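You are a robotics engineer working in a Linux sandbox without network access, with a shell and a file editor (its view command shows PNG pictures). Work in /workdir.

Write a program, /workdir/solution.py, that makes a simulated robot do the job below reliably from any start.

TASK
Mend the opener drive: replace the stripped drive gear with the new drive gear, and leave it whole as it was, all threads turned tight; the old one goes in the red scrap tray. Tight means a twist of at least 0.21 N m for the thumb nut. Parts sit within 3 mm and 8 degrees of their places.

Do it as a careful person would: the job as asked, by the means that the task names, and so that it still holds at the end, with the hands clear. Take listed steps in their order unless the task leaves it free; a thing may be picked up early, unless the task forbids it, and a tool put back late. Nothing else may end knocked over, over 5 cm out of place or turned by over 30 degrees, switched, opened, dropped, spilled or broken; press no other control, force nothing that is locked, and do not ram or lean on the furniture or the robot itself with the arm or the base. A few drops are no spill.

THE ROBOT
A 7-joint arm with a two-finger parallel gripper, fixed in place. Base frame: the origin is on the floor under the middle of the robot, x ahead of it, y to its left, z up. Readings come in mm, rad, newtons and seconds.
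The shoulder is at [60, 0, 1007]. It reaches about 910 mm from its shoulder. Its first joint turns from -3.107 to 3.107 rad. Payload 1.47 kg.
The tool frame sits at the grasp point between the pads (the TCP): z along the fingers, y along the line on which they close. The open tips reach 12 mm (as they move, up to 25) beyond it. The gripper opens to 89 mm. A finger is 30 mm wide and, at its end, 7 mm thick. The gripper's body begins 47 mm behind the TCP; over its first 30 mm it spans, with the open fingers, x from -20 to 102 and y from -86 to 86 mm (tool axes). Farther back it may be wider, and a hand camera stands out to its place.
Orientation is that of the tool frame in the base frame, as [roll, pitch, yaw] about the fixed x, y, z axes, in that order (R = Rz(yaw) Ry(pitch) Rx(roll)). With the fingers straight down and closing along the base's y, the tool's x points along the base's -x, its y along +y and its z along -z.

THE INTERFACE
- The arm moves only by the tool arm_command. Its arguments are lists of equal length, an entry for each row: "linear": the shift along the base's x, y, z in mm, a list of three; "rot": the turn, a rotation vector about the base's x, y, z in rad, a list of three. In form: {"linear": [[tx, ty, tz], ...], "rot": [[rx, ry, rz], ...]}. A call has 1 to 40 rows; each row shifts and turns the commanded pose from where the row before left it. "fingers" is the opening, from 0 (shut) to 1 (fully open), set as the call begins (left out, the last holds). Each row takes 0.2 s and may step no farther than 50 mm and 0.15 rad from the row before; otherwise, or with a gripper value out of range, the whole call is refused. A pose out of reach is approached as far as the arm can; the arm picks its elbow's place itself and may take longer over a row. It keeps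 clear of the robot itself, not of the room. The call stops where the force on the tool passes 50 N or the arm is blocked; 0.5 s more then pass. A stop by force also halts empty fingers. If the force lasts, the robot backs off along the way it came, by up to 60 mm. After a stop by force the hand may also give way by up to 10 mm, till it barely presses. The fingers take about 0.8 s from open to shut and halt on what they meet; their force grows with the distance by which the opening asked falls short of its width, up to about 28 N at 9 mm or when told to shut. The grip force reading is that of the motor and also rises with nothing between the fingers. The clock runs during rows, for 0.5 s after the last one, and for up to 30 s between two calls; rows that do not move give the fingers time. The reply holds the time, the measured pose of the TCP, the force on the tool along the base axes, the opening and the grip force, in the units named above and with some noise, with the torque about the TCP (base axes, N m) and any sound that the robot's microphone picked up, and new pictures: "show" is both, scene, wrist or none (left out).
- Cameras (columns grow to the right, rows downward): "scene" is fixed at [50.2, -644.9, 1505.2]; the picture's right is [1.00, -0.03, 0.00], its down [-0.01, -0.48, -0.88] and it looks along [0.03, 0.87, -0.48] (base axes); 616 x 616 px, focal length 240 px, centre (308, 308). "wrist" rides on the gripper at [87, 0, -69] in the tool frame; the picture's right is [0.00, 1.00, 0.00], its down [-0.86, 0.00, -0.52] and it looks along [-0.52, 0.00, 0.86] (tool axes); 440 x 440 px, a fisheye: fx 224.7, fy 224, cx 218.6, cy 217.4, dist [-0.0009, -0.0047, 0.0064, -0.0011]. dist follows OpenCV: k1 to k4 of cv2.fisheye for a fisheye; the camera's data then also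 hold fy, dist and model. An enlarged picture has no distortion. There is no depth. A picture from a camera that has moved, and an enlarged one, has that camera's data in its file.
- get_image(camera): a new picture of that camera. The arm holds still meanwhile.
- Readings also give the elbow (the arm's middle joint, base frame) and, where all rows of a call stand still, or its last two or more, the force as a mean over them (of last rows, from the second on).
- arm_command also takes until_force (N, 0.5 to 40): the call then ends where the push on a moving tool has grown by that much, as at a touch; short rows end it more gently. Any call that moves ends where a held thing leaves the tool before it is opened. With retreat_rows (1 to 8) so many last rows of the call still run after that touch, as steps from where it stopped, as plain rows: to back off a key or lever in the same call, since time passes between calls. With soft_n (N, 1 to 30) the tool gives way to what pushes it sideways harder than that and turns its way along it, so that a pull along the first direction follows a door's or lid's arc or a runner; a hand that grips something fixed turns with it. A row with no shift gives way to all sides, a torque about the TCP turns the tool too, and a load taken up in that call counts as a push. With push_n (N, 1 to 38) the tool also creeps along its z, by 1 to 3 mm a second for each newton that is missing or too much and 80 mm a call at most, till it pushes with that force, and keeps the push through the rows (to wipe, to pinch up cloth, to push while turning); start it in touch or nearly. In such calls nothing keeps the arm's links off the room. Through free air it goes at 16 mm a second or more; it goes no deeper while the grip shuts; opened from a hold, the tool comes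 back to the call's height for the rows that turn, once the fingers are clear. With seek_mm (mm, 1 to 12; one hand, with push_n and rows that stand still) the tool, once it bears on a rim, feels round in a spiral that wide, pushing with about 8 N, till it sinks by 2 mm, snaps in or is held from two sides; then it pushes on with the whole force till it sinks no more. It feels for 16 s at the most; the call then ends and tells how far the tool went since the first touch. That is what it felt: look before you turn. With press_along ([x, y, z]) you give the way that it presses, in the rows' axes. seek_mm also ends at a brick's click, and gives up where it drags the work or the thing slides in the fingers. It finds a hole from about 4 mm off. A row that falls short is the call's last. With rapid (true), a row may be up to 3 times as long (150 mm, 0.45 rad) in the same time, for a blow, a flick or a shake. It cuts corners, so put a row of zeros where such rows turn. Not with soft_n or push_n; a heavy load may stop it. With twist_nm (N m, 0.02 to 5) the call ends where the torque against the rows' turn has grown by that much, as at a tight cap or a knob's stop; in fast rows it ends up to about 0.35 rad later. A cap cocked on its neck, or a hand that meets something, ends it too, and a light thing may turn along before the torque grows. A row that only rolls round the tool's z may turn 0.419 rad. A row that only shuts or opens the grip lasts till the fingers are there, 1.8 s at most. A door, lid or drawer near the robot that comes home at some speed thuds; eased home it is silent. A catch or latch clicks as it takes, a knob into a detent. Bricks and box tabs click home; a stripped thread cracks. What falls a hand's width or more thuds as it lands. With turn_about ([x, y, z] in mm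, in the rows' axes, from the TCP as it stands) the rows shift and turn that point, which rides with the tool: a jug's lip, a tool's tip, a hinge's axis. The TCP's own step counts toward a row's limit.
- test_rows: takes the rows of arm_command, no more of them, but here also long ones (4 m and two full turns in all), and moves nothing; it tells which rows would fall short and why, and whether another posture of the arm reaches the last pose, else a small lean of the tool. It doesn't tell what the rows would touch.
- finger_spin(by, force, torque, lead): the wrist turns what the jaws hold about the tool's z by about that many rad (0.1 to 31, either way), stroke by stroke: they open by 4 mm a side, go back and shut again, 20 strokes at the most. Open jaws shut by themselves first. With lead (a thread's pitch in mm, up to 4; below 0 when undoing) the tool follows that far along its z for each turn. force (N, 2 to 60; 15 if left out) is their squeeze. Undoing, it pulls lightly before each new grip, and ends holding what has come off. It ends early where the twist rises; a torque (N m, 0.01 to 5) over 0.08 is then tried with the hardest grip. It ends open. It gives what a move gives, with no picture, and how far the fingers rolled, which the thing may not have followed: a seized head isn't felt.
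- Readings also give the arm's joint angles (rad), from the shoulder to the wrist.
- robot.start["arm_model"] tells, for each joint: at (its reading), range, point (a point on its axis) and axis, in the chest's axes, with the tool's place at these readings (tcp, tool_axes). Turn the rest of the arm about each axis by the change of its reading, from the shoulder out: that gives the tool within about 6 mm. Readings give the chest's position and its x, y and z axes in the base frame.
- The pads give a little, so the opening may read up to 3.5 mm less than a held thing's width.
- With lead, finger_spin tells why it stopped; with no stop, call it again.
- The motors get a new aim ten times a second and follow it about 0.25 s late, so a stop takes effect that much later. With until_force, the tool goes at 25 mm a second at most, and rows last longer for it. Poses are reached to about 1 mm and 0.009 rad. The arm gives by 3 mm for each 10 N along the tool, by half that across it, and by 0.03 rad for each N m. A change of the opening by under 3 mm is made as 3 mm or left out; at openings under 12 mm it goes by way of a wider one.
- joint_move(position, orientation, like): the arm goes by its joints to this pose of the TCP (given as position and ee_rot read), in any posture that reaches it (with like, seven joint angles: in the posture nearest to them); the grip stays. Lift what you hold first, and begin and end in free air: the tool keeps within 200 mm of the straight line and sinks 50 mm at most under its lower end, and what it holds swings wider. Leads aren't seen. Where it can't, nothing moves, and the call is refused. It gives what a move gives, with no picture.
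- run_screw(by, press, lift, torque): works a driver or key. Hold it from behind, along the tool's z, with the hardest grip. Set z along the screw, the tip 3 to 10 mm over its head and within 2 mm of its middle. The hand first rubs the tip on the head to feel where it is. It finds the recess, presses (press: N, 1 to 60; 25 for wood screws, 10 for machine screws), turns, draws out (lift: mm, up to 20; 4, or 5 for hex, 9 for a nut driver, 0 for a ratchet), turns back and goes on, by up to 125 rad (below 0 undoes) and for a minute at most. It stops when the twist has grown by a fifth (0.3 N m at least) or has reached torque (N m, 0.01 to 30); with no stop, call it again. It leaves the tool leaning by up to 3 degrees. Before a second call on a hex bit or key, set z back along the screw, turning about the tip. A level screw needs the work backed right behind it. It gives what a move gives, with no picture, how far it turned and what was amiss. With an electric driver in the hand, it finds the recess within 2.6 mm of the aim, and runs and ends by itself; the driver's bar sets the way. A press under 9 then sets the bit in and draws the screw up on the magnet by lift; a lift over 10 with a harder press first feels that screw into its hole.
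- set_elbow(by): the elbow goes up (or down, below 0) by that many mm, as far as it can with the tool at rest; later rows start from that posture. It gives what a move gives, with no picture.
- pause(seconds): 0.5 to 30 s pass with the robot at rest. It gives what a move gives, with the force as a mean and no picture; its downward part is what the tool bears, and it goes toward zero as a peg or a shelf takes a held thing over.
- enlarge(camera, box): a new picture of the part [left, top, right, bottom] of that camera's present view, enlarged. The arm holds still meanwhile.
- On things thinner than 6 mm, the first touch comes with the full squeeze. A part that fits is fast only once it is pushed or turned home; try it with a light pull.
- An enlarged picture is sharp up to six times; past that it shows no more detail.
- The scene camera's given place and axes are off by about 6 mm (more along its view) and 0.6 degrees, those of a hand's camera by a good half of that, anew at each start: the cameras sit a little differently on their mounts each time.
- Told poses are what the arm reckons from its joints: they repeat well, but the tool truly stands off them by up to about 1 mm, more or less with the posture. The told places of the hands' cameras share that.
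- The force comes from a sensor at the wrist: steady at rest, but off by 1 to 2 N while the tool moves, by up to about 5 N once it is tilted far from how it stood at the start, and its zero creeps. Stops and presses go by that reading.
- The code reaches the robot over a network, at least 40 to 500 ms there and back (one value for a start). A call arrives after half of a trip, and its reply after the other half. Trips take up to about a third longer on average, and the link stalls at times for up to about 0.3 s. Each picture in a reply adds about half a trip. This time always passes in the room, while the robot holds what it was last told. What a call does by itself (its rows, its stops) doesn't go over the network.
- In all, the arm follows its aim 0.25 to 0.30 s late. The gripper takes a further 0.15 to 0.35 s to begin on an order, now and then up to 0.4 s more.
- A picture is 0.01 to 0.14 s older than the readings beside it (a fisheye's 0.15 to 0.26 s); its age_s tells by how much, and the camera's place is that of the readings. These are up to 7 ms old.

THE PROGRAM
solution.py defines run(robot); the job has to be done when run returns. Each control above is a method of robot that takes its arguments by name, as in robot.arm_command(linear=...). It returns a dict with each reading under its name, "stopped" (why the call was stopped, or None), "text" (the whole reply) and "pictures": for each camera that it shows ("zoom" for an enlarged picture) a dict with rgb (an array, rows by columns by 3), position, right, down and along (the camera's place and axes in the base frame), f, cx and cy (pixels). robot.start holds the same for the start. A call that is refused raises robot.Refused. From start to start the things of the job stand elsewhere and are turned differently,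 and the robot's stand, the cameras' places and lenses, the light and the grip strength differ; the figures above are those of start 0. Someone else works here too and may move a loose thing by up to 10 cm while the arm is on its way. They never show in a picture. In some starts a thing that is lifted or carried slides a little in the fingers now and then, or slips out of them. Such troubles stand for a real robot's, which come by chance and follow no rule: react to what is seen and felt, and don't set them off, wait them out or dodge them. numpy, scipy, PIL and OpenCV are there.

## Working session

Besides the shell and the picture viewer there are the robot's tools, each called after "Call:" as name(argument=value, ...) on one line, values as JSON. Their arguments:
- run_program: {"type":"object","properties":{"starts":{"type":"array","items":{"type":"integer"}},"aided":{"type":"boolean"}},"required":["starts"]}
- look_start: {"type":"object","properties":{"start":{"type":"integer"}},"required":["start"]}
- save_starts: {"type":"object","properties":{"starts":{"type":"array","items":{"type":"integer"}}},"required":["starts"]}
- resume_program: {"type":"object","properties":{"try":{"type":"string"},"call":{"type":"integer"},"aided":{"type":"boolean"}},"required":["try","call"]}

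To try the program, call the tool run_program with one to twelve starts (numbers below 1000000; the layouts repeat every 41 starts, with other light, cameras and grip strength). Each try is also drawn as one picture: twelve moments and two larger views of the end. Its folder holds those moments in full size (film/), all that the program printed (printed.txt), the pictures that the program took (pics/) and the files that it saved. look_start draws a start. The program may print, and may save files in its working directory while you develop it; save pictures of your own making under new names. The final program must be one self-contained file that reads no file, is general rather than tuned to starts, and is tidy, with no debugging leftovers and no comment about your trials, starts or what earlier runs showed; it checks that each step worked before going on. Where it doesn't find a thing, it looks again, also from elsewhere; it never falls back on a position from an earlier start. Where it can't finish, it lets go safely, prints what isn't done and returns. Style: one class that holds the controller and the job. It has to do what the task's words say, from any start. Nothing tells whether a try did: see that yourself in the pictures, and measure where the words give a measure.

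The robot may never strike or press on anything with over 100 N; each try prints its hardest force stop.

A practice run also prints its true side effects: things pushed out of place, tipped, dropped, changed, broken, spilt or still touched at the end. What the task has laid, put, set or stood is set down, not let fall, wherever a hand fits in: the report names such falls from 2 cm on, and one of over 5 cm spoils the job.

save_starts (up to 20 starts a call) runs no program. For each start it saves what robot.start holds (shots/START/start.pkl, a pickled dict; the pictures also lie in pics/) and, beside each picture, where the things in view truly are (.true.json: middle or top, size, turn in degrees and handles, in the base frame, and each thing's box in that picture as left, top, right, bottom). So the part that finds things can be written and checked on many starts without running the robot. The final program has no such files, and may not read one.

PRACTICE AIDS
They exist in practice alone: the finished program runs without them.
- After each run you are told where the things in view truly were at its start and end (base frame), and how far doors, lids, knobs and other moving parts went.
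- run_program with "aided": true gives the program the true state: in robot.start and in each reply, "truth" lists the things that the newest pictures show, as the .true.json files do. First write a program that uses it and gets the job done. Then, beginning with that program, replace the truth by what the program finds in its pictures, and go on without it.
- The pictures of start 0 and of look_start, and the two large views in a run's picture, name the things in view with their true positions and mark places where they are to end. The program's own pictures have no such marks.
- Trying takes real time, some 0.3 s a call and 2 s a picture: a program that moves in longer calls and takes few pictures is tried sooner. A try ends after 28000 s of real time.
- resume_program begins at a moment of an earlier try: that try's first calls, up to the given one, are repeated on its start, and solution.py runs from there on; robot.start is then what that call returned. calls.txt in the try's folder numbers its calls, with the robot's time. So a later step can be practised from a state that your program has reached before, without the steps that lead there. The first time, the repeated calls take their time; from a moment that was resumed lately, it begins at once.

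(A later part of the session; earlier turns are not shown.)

```bash
cd /workdir; sed -n '240,262p;360,420p;440,490p' runs/020_start23/printed.txt | cut -c1-210
```

```text
  < measure_hold True ERR [-0.05 -0.21 -0.1 ] yaw 0.0 tilt 0.1 vs 0 hold P([-0.05 -0.06 28.9 ] yaw -179.9 tilt 0.3 sc -1.00) pitch -0.004 cpu 0.2
  > set_down ()  t271 call 180
    > plan_spot (False)  t271 call 180
    < plan_spot ([492.67 410.95 739.78], -0.78, 0.00)  cpu 0.2
    . 181 t274 [  75.85 -161.56    0.08] [0. 0. 0.] () -> [491.3, 410.6, 903.7] F [-0.2, 0.0, -0.6] T 0.0 w 22.0 q7 -1.529  
    . 182 t275 [0.87 0.   0.38] [ 0. -0.  0.] () -> [492.7, 410.1, 904.9] F [-0.1, -0.1, -0.5] T 0.0 w 22.0 q7 -1.529  
    > notice_moves ()  t275 call 182
      * view 21
      ~ search new drive gear (P([573.1  486.01 739.78] yaw 0.0 tilt 0.0 sc 0.99), P([670.6  503.51 739.78] yaw 0.0 tilt 0.0 sc 0.42), P([525.6  488.51 739.78] yaw 0.0 tilt 0.0 sc 0.28))
      ~ search scrap tray ()
      ~ search thumb nut (P([341.6  470.68 739.78] yaw 0.0 tilt 0.0 sc 0.97), P([359.6  470.68 739.78] yaw 0.0 tilt 0.0 sc 0.75), P([353.6  484.68 739.78] yaw 0.0 tilt 0.0 sc 0.59))
      ~ search limit gear (P([344.53 470.74 739.78] yaw 0.0 tilt 0.0 sc 0.89), P([328.53 388.74 739.78] yaw 0.0 tilt 0.0 sc 0.58), P([362.53 354.74 739.78] yaw 0.0 tilt 0.0 sc 0.47))
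      ~ search shaft bracket (P([414.42 396.43 739.78] yaw 137.5 tilt 0.0 sc 0.86), P([466.42 348.43 739.78] yaw 137.5 tilt 0.0 sc 0.24), P([366.42 444.43 739.78] yaw 137.5 tilt 0.0 sc 0.24))
    < notice_moves True  cpu 0.8
    > plan_spot (False)  t276 call 184
    < plan_spot ([299.57 514.79 739.78], -0.78, 0.00)  cpu 0.1
    . 185 t280 [-193.1   104.08    0.  ] [-0. -0.  0.] () -> [299.0, 514.6, 904.5] F [-0.2, -0.1, -0.3] T -0.01 w 22.0 q7 -1.127  
    > notice_moves ()  t280 call 185
      * view 22
      ~ search new drive gear (P([525.6  568.51 739.78] yaw 0.0 tilt 0.0 sc 0.29), P([463.1  518.51 739.78] yaw 0.0 tilt 0.0 sc 0.24), P([558.1  558.51 739.78] yaw 0.0 tilt 0.0 sc 0.22))
      ~ search scrap tray (P([255.4  650.3  739.78] yaw 57.3 tilt 0.0 sc 0.91), P([175.4  695.3  739.78] yaw 63.0 tilt 0.0 sc 0.15), P([305.4  725.3  739.78] yaw 45.8 tilt 0.0 sc 0.08))
      ~ search thumb nut (P([299.6  514.68 739.78] yaw 0.0 tilt 0.0 sc 0.99), P([343.6  470.68 739.78] yaw 0.0 tilt 0.0 sc 0.93), P([327.6  474.68 739.78] yaw 0.0 tilt 0.0 sc 0.80))
      ~ search limit gear (P([342.53 472.74 739.78] yaw 0.0 tilt 0.0 sc 0.82), P([314.53 588.74 739.78] yaw 0.0 tilt 0.0 sc 0.35), P([300.53 498.74 739.78] yaw 0.0 tilt 0.0 sc 0.33))
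    < sight True ERR [-0.36  0.55  0.09] yaw -0.8 tilt 0.0 vs 0 cpu 0.3
  < locate None  cpu 0.3
  > pick (new)  t350 call 230
    > plan_grasp (new)  t350 call 230
    < plan_grasp (5.30, -0.15)  cpu 0.0
    . 231 t351 [4.5  0.21 0.  ] [ 0.12  0.1  -0.2 ] ((fingers, 0.45)) -> [574.1, 483.7, 902.7] F [-0.1, 0.1, -0.4] T -0.01 w 40.0 q7 -1.396  
    . 232 t353 [  0.     0.   -61.94] [-0. -0.  0.] () -> [574.5, 484.0, 841.1] F [-0.1, -0.1, 0.0] T 0.0 w 40.0 q7 -1.403  
    > inspect (new, P([572.64 486.55 740.09] yaw 172.2 tilt 0.0 sc 1.00))  t353 call 232
      * view 32
      ~ fit P([572.48 486.66 740.5 ] yaw 172.2 tilt 0.2 sc 0.99)
    < inspect P([572.61 486.48 740.16] yaw 172.2 tilt 0.0 sc 0.99) ERR [-0.39  0.48  0.16] yaw -0.8 tilt 0.0 vs 0 cpu 0.3
    . 235 t357 [ -0.03  -0.07 -49.93] [ 0.  0. -0.] ((until_force, 8)) -> [574.5, 483.7, 790.9] F [-0.2, 0.2, -0.3] T -0.01 w 40.0 q7 -1.408  
    . 236 t358 [0. 0. 0.] [0. 0. 0.] ((fingers, 0.00)) -> [574.5, 483.8, 791.0] F [0.0, 0.2, -0.4] T 0.0 w 28.0 q7 -1.408  
    . 237 t364 [ -2.19  -2.05 135.63] [ 0.  0. -0.] () -> [572.3, 482.6, 926.4] F [-0.1, 0.3, -1.2] T 0.0 w 28.0 q7 -1.395  
    . 238 t364 [ 0.   -0.65  0.  ] [-0. -0. -0.] () -> [572.3, 481.2, 926.6] F [-0.1, 0.1, -1.3] T -0.01 w 28.0 q7 -1.395  
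  < pick True  cpu 0.3
  > measure_hold ()  t364 call 238
    * view 33
    ~ fit P([570.13 484.34 875.59] yaw 172.2 tilt 0.2 sc 0.97)
  < measure_hold True ERR [-0.8   0.33  0.59] yaw -0.8 tilt 0.2 vs 0 hold P([-3.74 -0.14 50.61] yaw -48.4 tilt 8.3 sc -1.00) pitch -0.145 cpu 0.2
  > put_on ()  t366 call 240
    . 241 t369 [-155.62   87.85   -0.15] [-0.   -0.   -0.64] () -> [415.7, 569.1, 926.7] F [-0.2, 0.1, -1.5] T 0.0 w 28.0 q7 -0.48  
    . 242 t369 [0.56 0.   0.  ] [-0.  0. -0.] () -> [417.3, 569.9, 925.6] F [-0.1, 0.0, -1.5] T -0.01 w 28.0 q7 -0.482  
    > measure_hold ()  t369 call 242
      * view 34
      ~ fit P([416.96 573.44 875.38] yaw 135.3 tilt 0.3 sc 0.92)
    < measure_hold True ERR [0.06 0.42 0.38] yaw -0.7 tilt 0.3 vs 0 hold P([-3.87 -0.44 50.5 ] yaw -48.5 tilt 8.3 sc -1.00) pitch -0.146 cpu 0.2
    . 245 t372 [ 0.31  0.02 -4.9 ] [ 0. -0. -0.] () -> [417.0, 570.1, 921.5] F [-0.1, 0.0, -1.6] T 0.0 w 28.0 q7 -0.482  
    > slide_on (46.50)  t372 call 245
      . 246 t380 [  0.     0.   -79.73] [ 0. -0.  0.] ((until_force, 10.00)) -> [417.1, 569.7, 842.0] F [-1.1, -0.1, -0.2] T 0.0 w 28.0 q7 -0.497  
      . 247 t382 [ 0.    0.   -7.97] [0. 0. 0.] ((until_force, 10.00)) -> [417.1, 569.4, 842.0] F [-0.4, -0.2, -0.4] T 0.0 w 28.0 q7 -0.496 stopped in row 4: the force on the tool changed by as much as was aske
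      . 248 t383 [0. 0. 2.] [0. 0. 0.] () -> [417.2, 569.5, 843.7] F [-0.1, 0.1, -1.6] T 0.0 w 28.0 q7 -0.496  
      . 249 t384 [0.8 0.  0. ] [0. 0. 0.] () -> [417.3, 569.6, 843.9] F [-2.1, -0.5, -1.0] T 0.0 w 28.0 q7 -0.497  
      . 250 t386 [  0.    0.  -10.1] [0. 0. 0.] ((until_force, 11.50)) -> [417.2, 569.7, 842.4] F [-2.7, -0.4, -0.6] T 0.01 w 28.0 q7 -0.497 stopped in row 6: the force on the tool changed by as much as was ask
      . 251 t387 [0. 0. 2.] [0. 0. 0.] () -> [417.3, 569.7, 843.0] F [-2.4, 0.8, -2.5] T 0.01 w 28.0 q7 -0.497  
      . 252 t388 [-0.34 -0.09  0.  ] [ 0.   0.  -0.1] () -> [416.9, 569.7, 843.4] F [-3.0, 0.6, -2.1] T 0.01 w 28.0 q7 -0.389  
      . 253 t390 [ 0.    0.   -9.59] [-0.  0.  0.] ((until_force, 13.00)) -> [416.9, 569.7, 842.4] F [-2.3, 0.2, -0.9] T 0.01 w 28.0 q7 -0.387 stopped in row 5: the force on the tool changed by as much as was a
      . 254 t390 [0. 0. 2.] [0. 0. 0.] () -> [417.0, 569.7, 842.7] F [-2.3, 1.2, -2.4] T 0.0 w 28.0 q7 -0.389  
      . 255 t391 [0.67 0.21 0.  ] [0.  0.  0.2] () -> [417.6, 570.0, 843.8] F [-3.4, -0.6, -1.2] T -0.29 w 28.0 q7 -0.581  
      . 256 t393 [  0.     0.   -10.01] [ 0.  0. -0.] ((until_force, 14.50)) -> [417.5, 570.5, 842.0] F [-3.4, -1.2, -0.7] T -0.05 w 28.0 q7 -0.588 stopped in row 6: the force on the tool changed by as much as 
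      . 257 t394 [0. 0. 2.] [0. 0. 0.] () -> [417.5, 569.9, 843.1] F [-2.2, 1.3, -2.8] T -0.01 w 28.0 q7 -0.59  
      . 258 t395 [-1.01 -0.26 -0.  ] [ 0.   0.  -0.3] () -> [416.9, 569.3, 844.0] F [-3.2, 0.0, -1.2] T 0.17 w 27.6 q7 -0.295  
      . 259 t397 [  0.     0.   -10.22] [-0.  0.  0.] ((until_force, 16.00)) -> [416.7, 569.3, 841.8] F [-6.5, -5.7, 9.6] T 0.08 w 27.6 q7 -0.29  
      . 260 t398 [0. 0. 2.] [0. 0. 0.] () -> [416.7, 569.4, 841.8] F [-5.5, -4.1, 6.9] T 0.08 w 27.6 q7 -0.29  
      . 261 t399 [1.33 0.42 0.  ] [0.  0.  0.4] () -> [417.6, 571.6, 841.2] F [-6.8, -1.2, 6.5] T -0.21 w 28.0 q7 -0.679  
      . 262 t401 [ 0.    0.   -7.43] [ 0.  0. -0.] ((until_force, 17.50)) -> [417.5, 571.4, 841.2] F [-8.5, -4.7, 15.3] T -0.14 w 28.0 q7 -0.682  
      . 263 t402 [0. 0. 2.] [0. 0. 0.] () -> [417.5, 571.4, 841.2] F [-7.6, -3.2, 12.5] T -0.14 w 28.0 q7 -0.682  
      . 264 t403 [-1.67 -0.43 -0.  ] [ 0.   0.  -0.5] () -> [417.0, 571.8, 838.9] F [-4.0, 0.5, 7.7] T 0.07 w 26.8 q7 -0.185  
      . 265 t404 [ 0.    0.   -5.15] [ 0. -0.  0.] ((until_force, 19.00)) -> [417.0, 572.0, 838.8] F [-6.9, -4.6, 14.3] T -0.01 w 26.8 q7 -0.173  
      . 266 t405 [0. 0. 2.] [0. 0. 0.] () -> [417.0, 571.9, 838.8] F [-5.7, -1.9, 12.3] T -0.01 w 26.8 q7 -0.175  
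      . 267 t407 [1.97 0.62 0.  ] [0.  0.  0.6] () -> [416.8, 573.5, 835.9] F [-6.5, 0.9, 8.3] T -0.14 w 27.6 q7 -0.773  
      . 268 t408 [ 0.    0.   -2.14] [ 0. -0. -0.] ((until_force, 20.50)) -> [416.8, 573.5, 835.9] F [-7.4, -1.1, 11.9] T -0.14 w 27.6 q7 -0.775  
    < slide_on True  cpu 0.1
    . 269 t410 [0. 0. 0.] [0. 0. 0.] ((fingers, 0.45)) -> [416.9, 573.5, 836.0] F [0.0, 0.1, -0.6] T -0.01 w 39.6 q7 -0.775  
    . 270 t411 [ 0.    0.   77.71] [ 0. -0. -0.] () -> [418.8, 570.0, 902.0] F [0.0, 0.0, -1.3] T -0.01 w 39.6 q7 -0.777  
    > on_shaft (new)  t411 call 270
      . 271 t413 [-1.98  2.88  0.18] [-0.13 -0.07  0.54] ((fingers, 1.00)) -> [417.2, 572.6, 902.5] F [0.3, 0.1, -0.5] T -0.01 w 88.8 q7 -1.229  
      * view 35
      ~ fit P([417.05 572.75 786.69] yaw -41.5 tilt 0.1 sc 0.79)
    < on_shaft P([417.05 572.75 786.69] yaw -41.5 tilt 0.1 sc 0.79) ERR [-0.91  0.77  0.69] yaw -0.5 tilt 0.1 vs 0 cpu 0.2
  < put_on True  cpu 0.5
    . 278 t419 [0.05 0.3  0.  ] [ 0.    0.   -0.19] ((fingers, 0.38)) -> [493.2, 411.4, 902.4] F [0.0, 0.0, -0.4] T 0.0 w 34.4 q7 -1.299  
    . 279 t421 [  0.     0.02 -83.68] [-0. -0.  0.] () -> [493.2, 411.8, 818.7] F [0.0, -0.1, -0.2] T -0.01 w 34.4 q7 -1.271  
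    > inspect (bush, P([493.42 412.02 739.77] yaw -44.9 tilt 0.0 sc 1.00))  t421 call 279
      * view 38
      ~ fit P([493.51 411.74 739.78] yaw -44.8 tilt 0.5 sc 1.00)
    < inspect P([493.58 411.65 739.76] yaw -31.6 tilt 0.0 sc 1.00) ERR [-0.42 -0.35 -0.24] yaw -9.1 tilt 0.0 vs 0 cpu 0.2
    . 282 t425 [  0.16  -0.36 -50.  ] [ 0.  0. -0.] ((until_force, 8)) -> [493.2, 411.4, 769.2] F [0.2, 0.2, -0.4] T -0.01 w 34.4 q7 -1.251  
    . 283 t427 [0. 0. 0.] [0. 0. 0.] ((fingers, 0.00)) -> [493.2, 411.4, 769.3] F [0.0, 0.1, -0.3] T -0.01 w 21.6 q7 -1.251  
    . 284 t430 [  0.     0.   136.22] [-0.  0.  0.] () -> [493.8, 412.0, 842.6] F [0.4, 0.1, -0.6] T -0.01 w 0.0 q7 -1.276 stopped in row 13: the held thing left the tool; the commanded pose is now the measured
  < pick RAISED InterruptedError()
  > recover (bush)  t430 call 284
    . 285 t431 [0. 0. 0.] [0. 0. 0.] ((fingers, 0.38)) -> [494.1, 411.7, 842.7] F [0.3, 0.0, -0.6] T -0.01 w 34.0 q7 -1.276  
    > locate (bush) {'fallen': True} t434 call 286
      . 287 t436 [ 0.    0.   60.18] [-0.  0. -0.] () -> [493.9, 411.8, 903.1] F [0.2, 0.1, -0.6] T -0.02 w 34.0 q7 -1.295  
      . 288 t436 [0.02 0.01 0.  ] [-0.   -0.    0.19] ((fingers, 0.38)) -> [493.9, 411.6, 902.8] F [0.1, 0.2, -0.4] T 0.0 w 34.0 q7 -1.473  
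      > sight (bush, [493.82 412.01 813.06], 110, (0, 30, 65, 100))  t436 call 288
        * view 39
        ~ search bronze bushing (P([487.32 405.51 739.78] yaw 0.0 tilt 0.0 sc 0.96))
        ~ search bronze bushing ()
        ~ search bronze bushing ()
        ~ search bronze bushing ()
        > inspect (bush, P([487.32 405.51 739.78] yaw 0.0 tilt 0.0 sc 0.96))  t438 call 290
          * view 40
          ~ fit P([487.91 405.45 739.17] yaw -0.1 tilt 0.8 sc 1.00)
        < inspect P([487.93 405.54 739.77] yaw 23.6 tilt 0.0 sc 1.00) ERR [-0.07 -0.46 -0.23] yaw -3.9 tilt 0.0 vs 0 cpu 0.2
      < sight True ERR [-0.07 -0.46 -0.23] yaw -4.9 tilt 0.0 vs 0 cpu 0.2
    < locate None  cpu 0.2
  < recover None  cpu 0.2
  > pick (bush)  t438 call 291
    > plan_grasp (bush)  t438 call 291
    < plan_grasp (4.13, 0.00)  cpu 0.0
    . 292 t441 [-5.89 -6.47  0.  ] [-0.    0.   -1.37] ((fingers, 0.38)) -> [488.2, 405.4, 902.7] F [0.3, 0.2, -0.4] T -0.01 w 34.0 q7 -0.171  
    . 293 t443 [  0.     0.   -83.68] [-0. -0.  0.] () -> [488.6, 405.4, 819.6] F [0.3, 0.2, -0.1] T -0.01 w 34.0 q7 -0.157  
    > inspect (bush, P([487.93 405.54 739.77] yaw -44.9 tilt 0.0 sc 1.00))  t443 call 293
      * view 41
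      ~ fit P([487.52 405.39 739.56] yaw -44.8 tilt 0.3 sc 0.87)
    < inspect P([487.55 405.44 739.76] yaw -27.4 tilt 0.0 sc 0.88) ERR [-0.45 -0.56 -0.24] yaw -9.9 tilt 0.0 vs 0 cpu 0.2
    . 296 t447 [ -0.45  -0.11 -50.  ] [ 0. -0. -0.] ((until_force, 8)) -> [487.9, 405.2, 769.5] F [0.4, 0.2, -0.4] T -0.01 w 34.0 q7 -0.145  
    . 297 t448 [0. 0. 0.] [0. 0. 0.] ((fingers, 0.00)) -> [488.8, 404.8, 769.5] F [0.3, 0.2, -0.3] T -0.01 w 22.0 q7 -0.147  
    . 298 t451 [  0.     0.   136.42] [ 0.  0. -0.] () -> [488.3, 405.1, 813.6] F [0.4, 0.3, -0.4] T -0.03 w 0.0 q7 -0.154 stopped in row 8: the held thing left the tool; the commanded pose is now the measured 
  < pick RAISED InterruptedError()
  > recover (bush)  t451 call 298
    . 299 t452 [0. 0. 0.] [0. 0. 0.] ((fingers, 0.38)) -> [488.5, 405.1, 813.7] F [0.3, 0.2, -0.6] T -0.01 w 34.0 q7 -0.155  
    > locate (bush) {'fallen': True} t455 call 300
      . 301 t457 [ 0.    0.   89.18] [-0. -0.  0.] () -> [488.2, 405.2, 902.7] F [0.3, 0.2, -0.6] T -0.01 w 34.0 q7 -0.169  
      . 302 t460 [-0.1  -0.06  0.  ] [-0.   -0.    1.37] ((fingers, 0.38)) -> [488.4, 404.7, 902.5] F [0.2, 0.3, -0.3] T -0.01 w 34.0 q7 -1.466  
      > sight (bush, [488.2  405.04 783.86], 110, (0, 30, 65, 100))  t460 call 302
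        * view 42
        ~ search bronze bushing (P([477.2  412.04 739.78] yaw 0.0 tilt 0.0 sc 0.94))
        ~ search bronze bushing ()
        ~ search bronze bushing ()
```

```bash
cd /workdir; sed -n '350,360p;388,425p' runs/020_start5/printed.txt | cut -c1-210;  sed -n '364,370p' runs/020_start12/printed.txt | cut -c1-210; sed -n '365,380p' runs/020_start11/printed.txt | cut -c1-210; sed -n '660,672p;783,803p' runs/020_start23/printed.txt | cut -c1-190
```

```text
    > measure_hold ()  t385 call 223
      * view 33
      ~ fit P([418.17 431.26 876.63] yaw -45.0 tilt 0.1 sc 0.93)
    < measure_hold True ERR [0.17 0.29 1.63] yaw 0.0 tilt 0.1 vs 0 hold P([ 1.5   0.2  47.96] yaw 83.7 tilt 0.1 sc -1.00) pitch 0.001 cpu 0.2
    . 226 t388 [-0.2  -0.15 -5.09] [-0.  0.  0.] () -> [416.2, 430.9, 920.1] F [-0.2, 0.5, -0.8] T 0.0 w 27.5 q7 0.279  
    > slide_on (46.50)  t388 call 226
      . 227 t397 [  0.     0.   -79.87] [ 0.  0. -0.] ((until_force, 10.00)) -> [416.9, 431.2, 840.5] F [0.0, 0.0, -0.8] T 0.0 w 27.5 q7 0.305  
      . 228 t399 [ 0.    0.   -7.99] [0. 0. 0.] ((until_force, 10.00)) -> [416.7, 431.3, 835.5] F [-1.9, -1.7, 5.6] T 0.0 w 27.5 q7 0.309  
    < slide_on True  cpu 0.0
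    . 229 t400 [0. 0. 0.] [0. 0. 0.] ((fingers, 0.45)) -> [416.7, 431.1, 835.5] F [-0.3, 0.2, 0.4] T 0.0 w 40.0 q7 0.307  
    . 230 t402 [ 0.    0.   71.89] [ 0.  0. -0.] () -> [416.1, 431.0, 904.5] F [-0.2, 0.4, -0.1] T -0.01 w 40.0 q7 0.284  
    . 240 t415 [  0.     0.   -83.68] [-0.  0. -0.] () -> [246.8, 428.4, 820.5] F [0.2, 0.1, 0.1] T 0.0 w 34.0 q7 -1.025  
    > inspect (bush, P([246.9  428.37 740.77] yaw -44.9 tilt 0.0 sc 0.98))  t415 call 240
      * view 37
      ~ fit P([247.09 428.27 740.6 ] yaw -44.9 tilt 0.2 sc 1.00)
    < inspect P([247.04 428.3  740.76] yaw -32.2 tilt 0.0 sc 1.00) ERR [1.04 0.3  0.76] yaw -9.7 tilt 0.0 vs 0 cpu 0.2
    . 243 t420 [  0.15  -0.07 -50.  ] [-0. -0. -0.] ((until_force, 8)) -> [246.8, 428.6, 770.6] F [-0.2, 0.4, -0.1] T 0.01 w 34.0 q7 -0.932  
    . 244 t422 [0. 0. 0.] [0. 0. 0.] ((fingers, 0.00)) -> [246.8, 428.7, 770.9] F [-0.1, 0.4, 0.0] T 0.01 w 21.9 q7 -0.934  
    . 245 t424 [  0.     0.   136.81] [ 0. -0. -0.] () -> [246.6, 428.7, 831.1] F [-0.2, 0.0, 0.2] T 0.0 w 0.0 q7 -1.04 stopped in row 11: the held thing left the tool; the commanded pose is now the measured on
  < pick RAISED InterruptedError()
  > recover (bush)  t424 call 245
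    . 246 t426 [0. 0. 0.] [0. 0. 0.] ((fingers, 0.38)) -> [246.7, 428.6, 831.1] F [-0.4, 0.0, 0.0] T 0.0 w 34.0 q7 -1.04  
    > locate (bush) {'fallen': True} t429 call 247
      . 248 t431 [ 0.    0.   72.68] [0. 0. 0.] () -> [246.2, 428.6, 904.2] F [-0.4, 0.5, 0.6] T 0.0 w 34.0 q7 -1.148  
      . 249 t432 [ 0.4  -0.24  0.  ] [-0.  0. -0.] ((fingers, 0.38)) -> [247.3, 428.3, 904.3] F [0.0, 0.2, 0.4] T 0.0 w 34.0 q7 -1.15  
      > sight (bush, [247.   428.46 800.97], 110, (0, 30, 65, 100))  t432 call 249
        * view 38
        ~ search bronze bushing (P([249.5  427.96 740.78] yaw 0.0 tilt 0.0 sc 0.93), P([273.5  487.96 740.78] yaw 0.0 tilt 0.0 sc 0.26), P([269.   526.96 740.78] yaw 0.0 tilt 0.0 sc 0.20))
        ~ search bronze bushing (P([327.51 442.31 770.78] yaw 0.0 tilt 0.0 sc 0.04))
        ~ search bronze bushing ()
        ~ search bronze bushing ()
        > inspect (bush, P([249.5  427.96 740.78] yaw 0.0 tilt 0.0 sc 0.93))  t433 call 251
          * view 39
          ~ fit P([246.14 431.68 753.76] yaw 42.0 tilt 1.1 sc 0.99)
        < inspect P([246.14 431.68 753.76] yaw 42.0 tilt 1.1 sc 0.99) ERR [-2.74  3.62 13.76] yaw -3.0 tilt 1.1 vs 0 cpu 0.2
      < sight True ERR [-2.74  3.62 13.76] yaw 0.2 tilt 1.1 vs 0 cpu 0.2
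    < locate None  cpu 0.2
  < recover None  cpu 0.2
  > pick (bush)  t433 call 252
    > plan_grasp (bush)  t433 call 252
    < plan_grasp (-0.78, 0.00)  cpu 0.0
    . 253 t435 [-0.36  2.96  0.  ] [0.01 0.02 0.  ] ((fingers, 0.38)) -> [246.7, 431.2, 904.2] F [-0.1, -0.1, 0.0] T -0.01 w 34.0 q7 -1.161  
    . 254 t437 [  0.     0.   -70.69] [-0.  0.  0.] () -> [246.2, 431.6, 832.5] F [0.1, 0.0, 0.5] T -0.01 w 34.0 q7 -1.058  
    > inspect (bush, P([246.14 431.68 753.76] yaw -44.8 tilt 1.1 sc 0.99))  t437 call 254
      * view 40
      ~ fit P([246.2  431.33 749.09] yaw 37.2 tilt 0.7 sc 1.00)
    < inspect P([249.8  427.81 740.76] yaw 53.0 tilt 0.0 sc 1.00) ERR [ 0.8  -0.19  0.76] yaw 8.0 tilt 0.0 vs 0 cpu 0.2
    . 257 t442 [  3.16  -3.61 -62.99] [-0.01 -0.02 -0.  ] ((until_force, 8)) -> [248.7, 427.5, 770.9] F [0.1, 0.6, 0.5] T 0.0 w 34.0 q7 -0.941  
    . 258 t443 [ 0.5  0.  -0.2] [0. 0. 0.] ((until_force, 8)) -> [249.7, 427.1, 771.0] F [0.0, 0.2, 0.2] T 0.01 w 34.0 q7 -0.944  
    . 238 t433 [0.   0.49 0.  ] [ 0. -0.  0.] () -> [415.4, 505.2, 920.5] F [-1.1, -0.2, -1.3] T 0.01 w 26.1 q7 2.131  
    > slide_on (46.50)  t433 call 238
      . 239 t442 [  0.     0.   -79.58] [-0.  0. -0.] ((until_force, 10.00)) -> [415.8, 505.1, 840.9] F [-1.0, -0.2, -1.2] T 0.02 w 26.1 q7 2.147  
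      . 240 t444 [ 0.    0.   -7.96] [0. 0. 0.] ((until_force, 10.00)) -> [416.0, 505.1, 836.2] F [-2.5, -2.4, 4.2] T 0.02 w 26.1 q7 2.147  
    < slide_on True  cpu 0.0
    . 241 t446 [0. 0. 0.] [0. 0. 0.] ((fingers, 0.45)) -> [415.9, 505.0, 836.2] F [-1.2, -0.4, -0.4] T 0.02 w 39.3 q7 2.147  
    . 242 t447 [ 0.    0.   69.71] [-0.  0. -0.] () -> [415.6, 505.0, 902.2] F [-1.4, -0.1, -0.5] T 0.01 w 39.3 q7 2.136  
    < measure_hold True ERR [ 0.65 -0.14  0.75] yaw -0.1 tilt 0.3 vs 0 hold P([ 0.34 -0.19 48.44] yaw 28.4 tilt 0.1 sc -1.00) pitch -0.001 cpu 0.2
    . 238 t390 [-0.11 -0.34 -5.04] [-0.   -0.01 -0.  ] () -> [416.7, 572.9, 921.3] F [0.8, 0.5, -0.5] T -0.01 w 26.8 q7 1.262  
    . 239 t391 [ 0.    0.   -0.78] [ 0. -0. -0.] () -> [416.4, 573.3, 919.9] F [0.2, 0.3, -1.0] T -0.02 w 26.8 q7 1.264  
    > slide_on (46.50)  t391 call 239
      . 240 t400 [  0.     0.   -79.53] [ 0. -0. -0.] ((until_force, 10.00)) -> [416.9, 572.7, 840.1] F [0.7, 0.2, -0.7] T 0.0 w 26.8 q7 1.241  
      . 241 t402 [ 0.    0.   -7.95] [0. 0. 0.] ((until_force, 10.00)) -> [416.8, 573.1, 835.3] F [0.7, -1.4, 3.8] T -0.01 w 26.8 q7 1.243  
    < slide_on True  cpu 0.0
    . 242 t403 [0. 0. 0.] [0. 0. 0.] ((fingers, 0.45)) -> [416.8, 573.1, 835.3] F [0.2, 0.2, 0.1] T -0.02 w 40.0 q7 1.241  
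    . 243 t405 [ 0.    0.   71.04] [-0.  0. -0.] () -> [416.2, 572.8, 902.4] F [0.1, 0.2, -0.6] T -0.01 w 40.0 q7 1.251  
    . 244 t406 [0.09 0.   0.47] [-0.  0.  0.] () -> [415.8, 573.0, 903.3] F [0.0, 0.3, -0.2] T 0.0 w 40.0 q7 1.251  
    > on_shaft (new)  t406 call 244
      . 245 t411 [0.9  0.07 0.  ] [-0.    0.    2.65] ((fingers, 1.00)) -> [417.0, 572.9, 903.7] F [0.3, 0.0, -0.3] T 0.0 w 88.7 q7 -1.239  
      * view 34
      ~ fit P([416.41 573.78 786.3 ] yaw -44.8 tilt 0.8 sc 0.54)
    < on_shaft None TRUE [417.0, 573.0, 804.0] tilt 0 cpu 0.2
  < put_on True  cpu 0.4
    > plan_grasp (nut)  t580 call 381
    < plan_grasp (0.00, 0.00)  cpu 0.0
    . 382 t584 [-42.46  44.6    0.  ] [ 0.   -0.    0.79] ((fingers, 0.47)) -> [298.7, 515.1, 903.0] F [0.5, 0.3, -0.3] T -0.01 w 41.6 q7 -1.775  
    . 383 t586 [  0.     0.   -86.52] [ 0. -0.  0.] () -> [298.4, 515.2, 815.8] F [0.4, 0.4, -0.4] T -0.01 w 41.6 q7 -1.709  
    > inspect (nut, P([299.15 515.3  739.56] yaw -168.4 tilt 0.0 sc 0.73))  t586 call 383
      * view 62
      ~ fit P([299.4  515.31 740.13] yaw -168.3 tilt 0.3 sc 0.88)
    < inspect P([299.46 515.34 739.95] yaw -168.2 tilt 0.0 sc 0.90) ERR [-0.54  0.34 -0.05] yaw -0.2 tilt 0.0 vs 0 cpu 0.3
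    . 386 t590 [  0.46   0.04 -49.61] [-0. -0. -0.] ((until_force, 8)) -> [299.3, 515.3, 765.8] F [0.4, 0.3, -0.4] T -0.01 w 41.6 q7 -1.67  
    . 387 t591 [0. 0. 0.] [0. 0. 0.] ((fingers, 0.00)) -> [299.4, 515.4, 766.1] F [0.4, 0.2, -0.4] T -0.01 w 0.0 q7 -1.67  
    . 388 t593 [0. 0. 0.] [0. 0. 0.] ((fingers, 0.47)) -> [299.4, 515.4, 766.1] F [0.5, 0.2, -0.5] T 0.0 w 42.4 q7 -1.67  
  < pick False  cpu 0.3
  > locate (nut) {'fallen': True} t593 call 388
      . 476 t748 [0. 0. 0.] [0. 0. 0.] ((fingers, 0.00)) -> [417.0, 572.9, 880.9] F [0.8, 1.9, -0.1] T -0.01 w 29.6 q7 -1.768  
      . 477 t749 [ 0.   0.  -1.2] [0. 0. 0.] () -> [417.0, 572.9, 880.9] F [0.1, -0.2, 2.0] T 0.0 w 29.6 q7 -1.768  
      . 478 t754 [ 0.   0.  -0.9] [ 0.    0.   -3.77] ((twist_nm, 0.13)) -> [417.2, 572.7, 879.9] F [1.3, 0.0, -0.1] T -0.08 w 29.6 q7 1.527 stopped in row 19: the torque grew by the amount 
      > tighten (0.00)  t754 call 478
        . 479 t755 [0. 0. 0.] [-0.   -0.   -0.03] () -> [417.0, 572.8, 879.8] F [3.7, 1.2, 0.0] T 0.25 w 29.6 q7 1.545  
        . 480 t756 [0. 0. 0.] [-0.   -0.   -0.03] () -> [416.7, 573.0, 879.8] F [1.9, 1.3, -0.1] T 0.24 w 29.6 q7 1.573  
        . 481 t757 [0. 0. 0.] [-0.   -0.   -0.03] () -> [416.6, 572.9, 879.8] F [0.2, 0.6, -0.1] T 0.21 w 29.6 q7 1.6  
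        . 482 t759 [0. 0. 0.] [-0.   -0.   -0.03] () -> [416.7, 572.9, 879.7] F [-0.1, -0.8, 0.5] T 0.24 w 29.6 q7 1.63  
        . 483 t760 [0. 0. 0.] [-0.   -0.   -0.03] () -> [416.5, 573.1, 879.7] F [0.8, 1.6, -0.1] T 0.22 w 30.0 q7 1.658  
        . 484 t761 [0. 0. 0.] [-0.   -0.   -0.03] () -> [416.7, 572.9, 879.6] F [0.1, -0.7, 0.8] T 0.21 w 30.0 q7 1.689  
        . 485 t762 [0. 0. 0.] [-0.   -0.   -0.03] () -> [416.5, 573.1, 879.6] F [-0.1, 0.4, 0.4] T 0.19 w 30.0 q7 1.719  
        . 486 t764 [0. 0. 0.] [-0.   -0.   -0.03] () -> [416.7, 572.9, 879.6] F [0.8, 0.5, -0.2] T 0.15 w 30.0 q7 1.744  
        . 487 t765 [0. 0. 0.] [-0.   -0.   -0.03] () -> [416.6, 573.1, 879.6] F [-0.4, -0.3, 1.1] T 0.18 w 30.0 q7 1.773  
        . 488 t766 [0. 0. 0.] [-0.   -0.   -0.03] () -> [416.8, 572.9, 879.5] F [1.6, 1.0, -0.1] T 0.13 w 30.0 q7 1.805  
        . 489 t767 [0. 0. 0.] [-0.   -0.   -0.03] () -> [416.6, 573.1, 879.5] F [1.3, 1.3, -0.2] T 0.19 w 29.6 q7 1.829  
        . 490 t768 [0. 0. 0.] [-0.   -0.   -0.03] () -> [416.3, 573.4, 879.5] F [0.0, 0.7, 0.0] T 0.05 w 29.6 q7 1.861  
        . 491 t770 [0. 0. 0.] [-0.   -0.   -0.03] () -> [416.6, 573.2, 879.4] F [-0.7, -0.9, -0.1] T 0.01 w 29.6 q7 1.89  
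        . 492 t771 [0. 0. 0.] [-0.   -0.   -0.03] () -> [416.8, 573.1, 879.4] F [-0.4, -0.8, 0.4] T 0.02 w 29.6 q7 1.918  
      < tighten False  cpu 0.0
      . 493 t772 [0.  0.  1.2] [0. 0. 0.] () -> [416.8, 573.1, 879.5] F [1.1, 1.6, -0.2] T -0.09 w 29.2 q7 1.92  
      . 494 t773 [0. 0. 0.] [0. 0. 0.] ((fingers, 0.47)) -> [417.0, 573.3, 881.4] F [0.4, 0.4, -0.2] T -0.01 w 41.6 q7 1.92  
```

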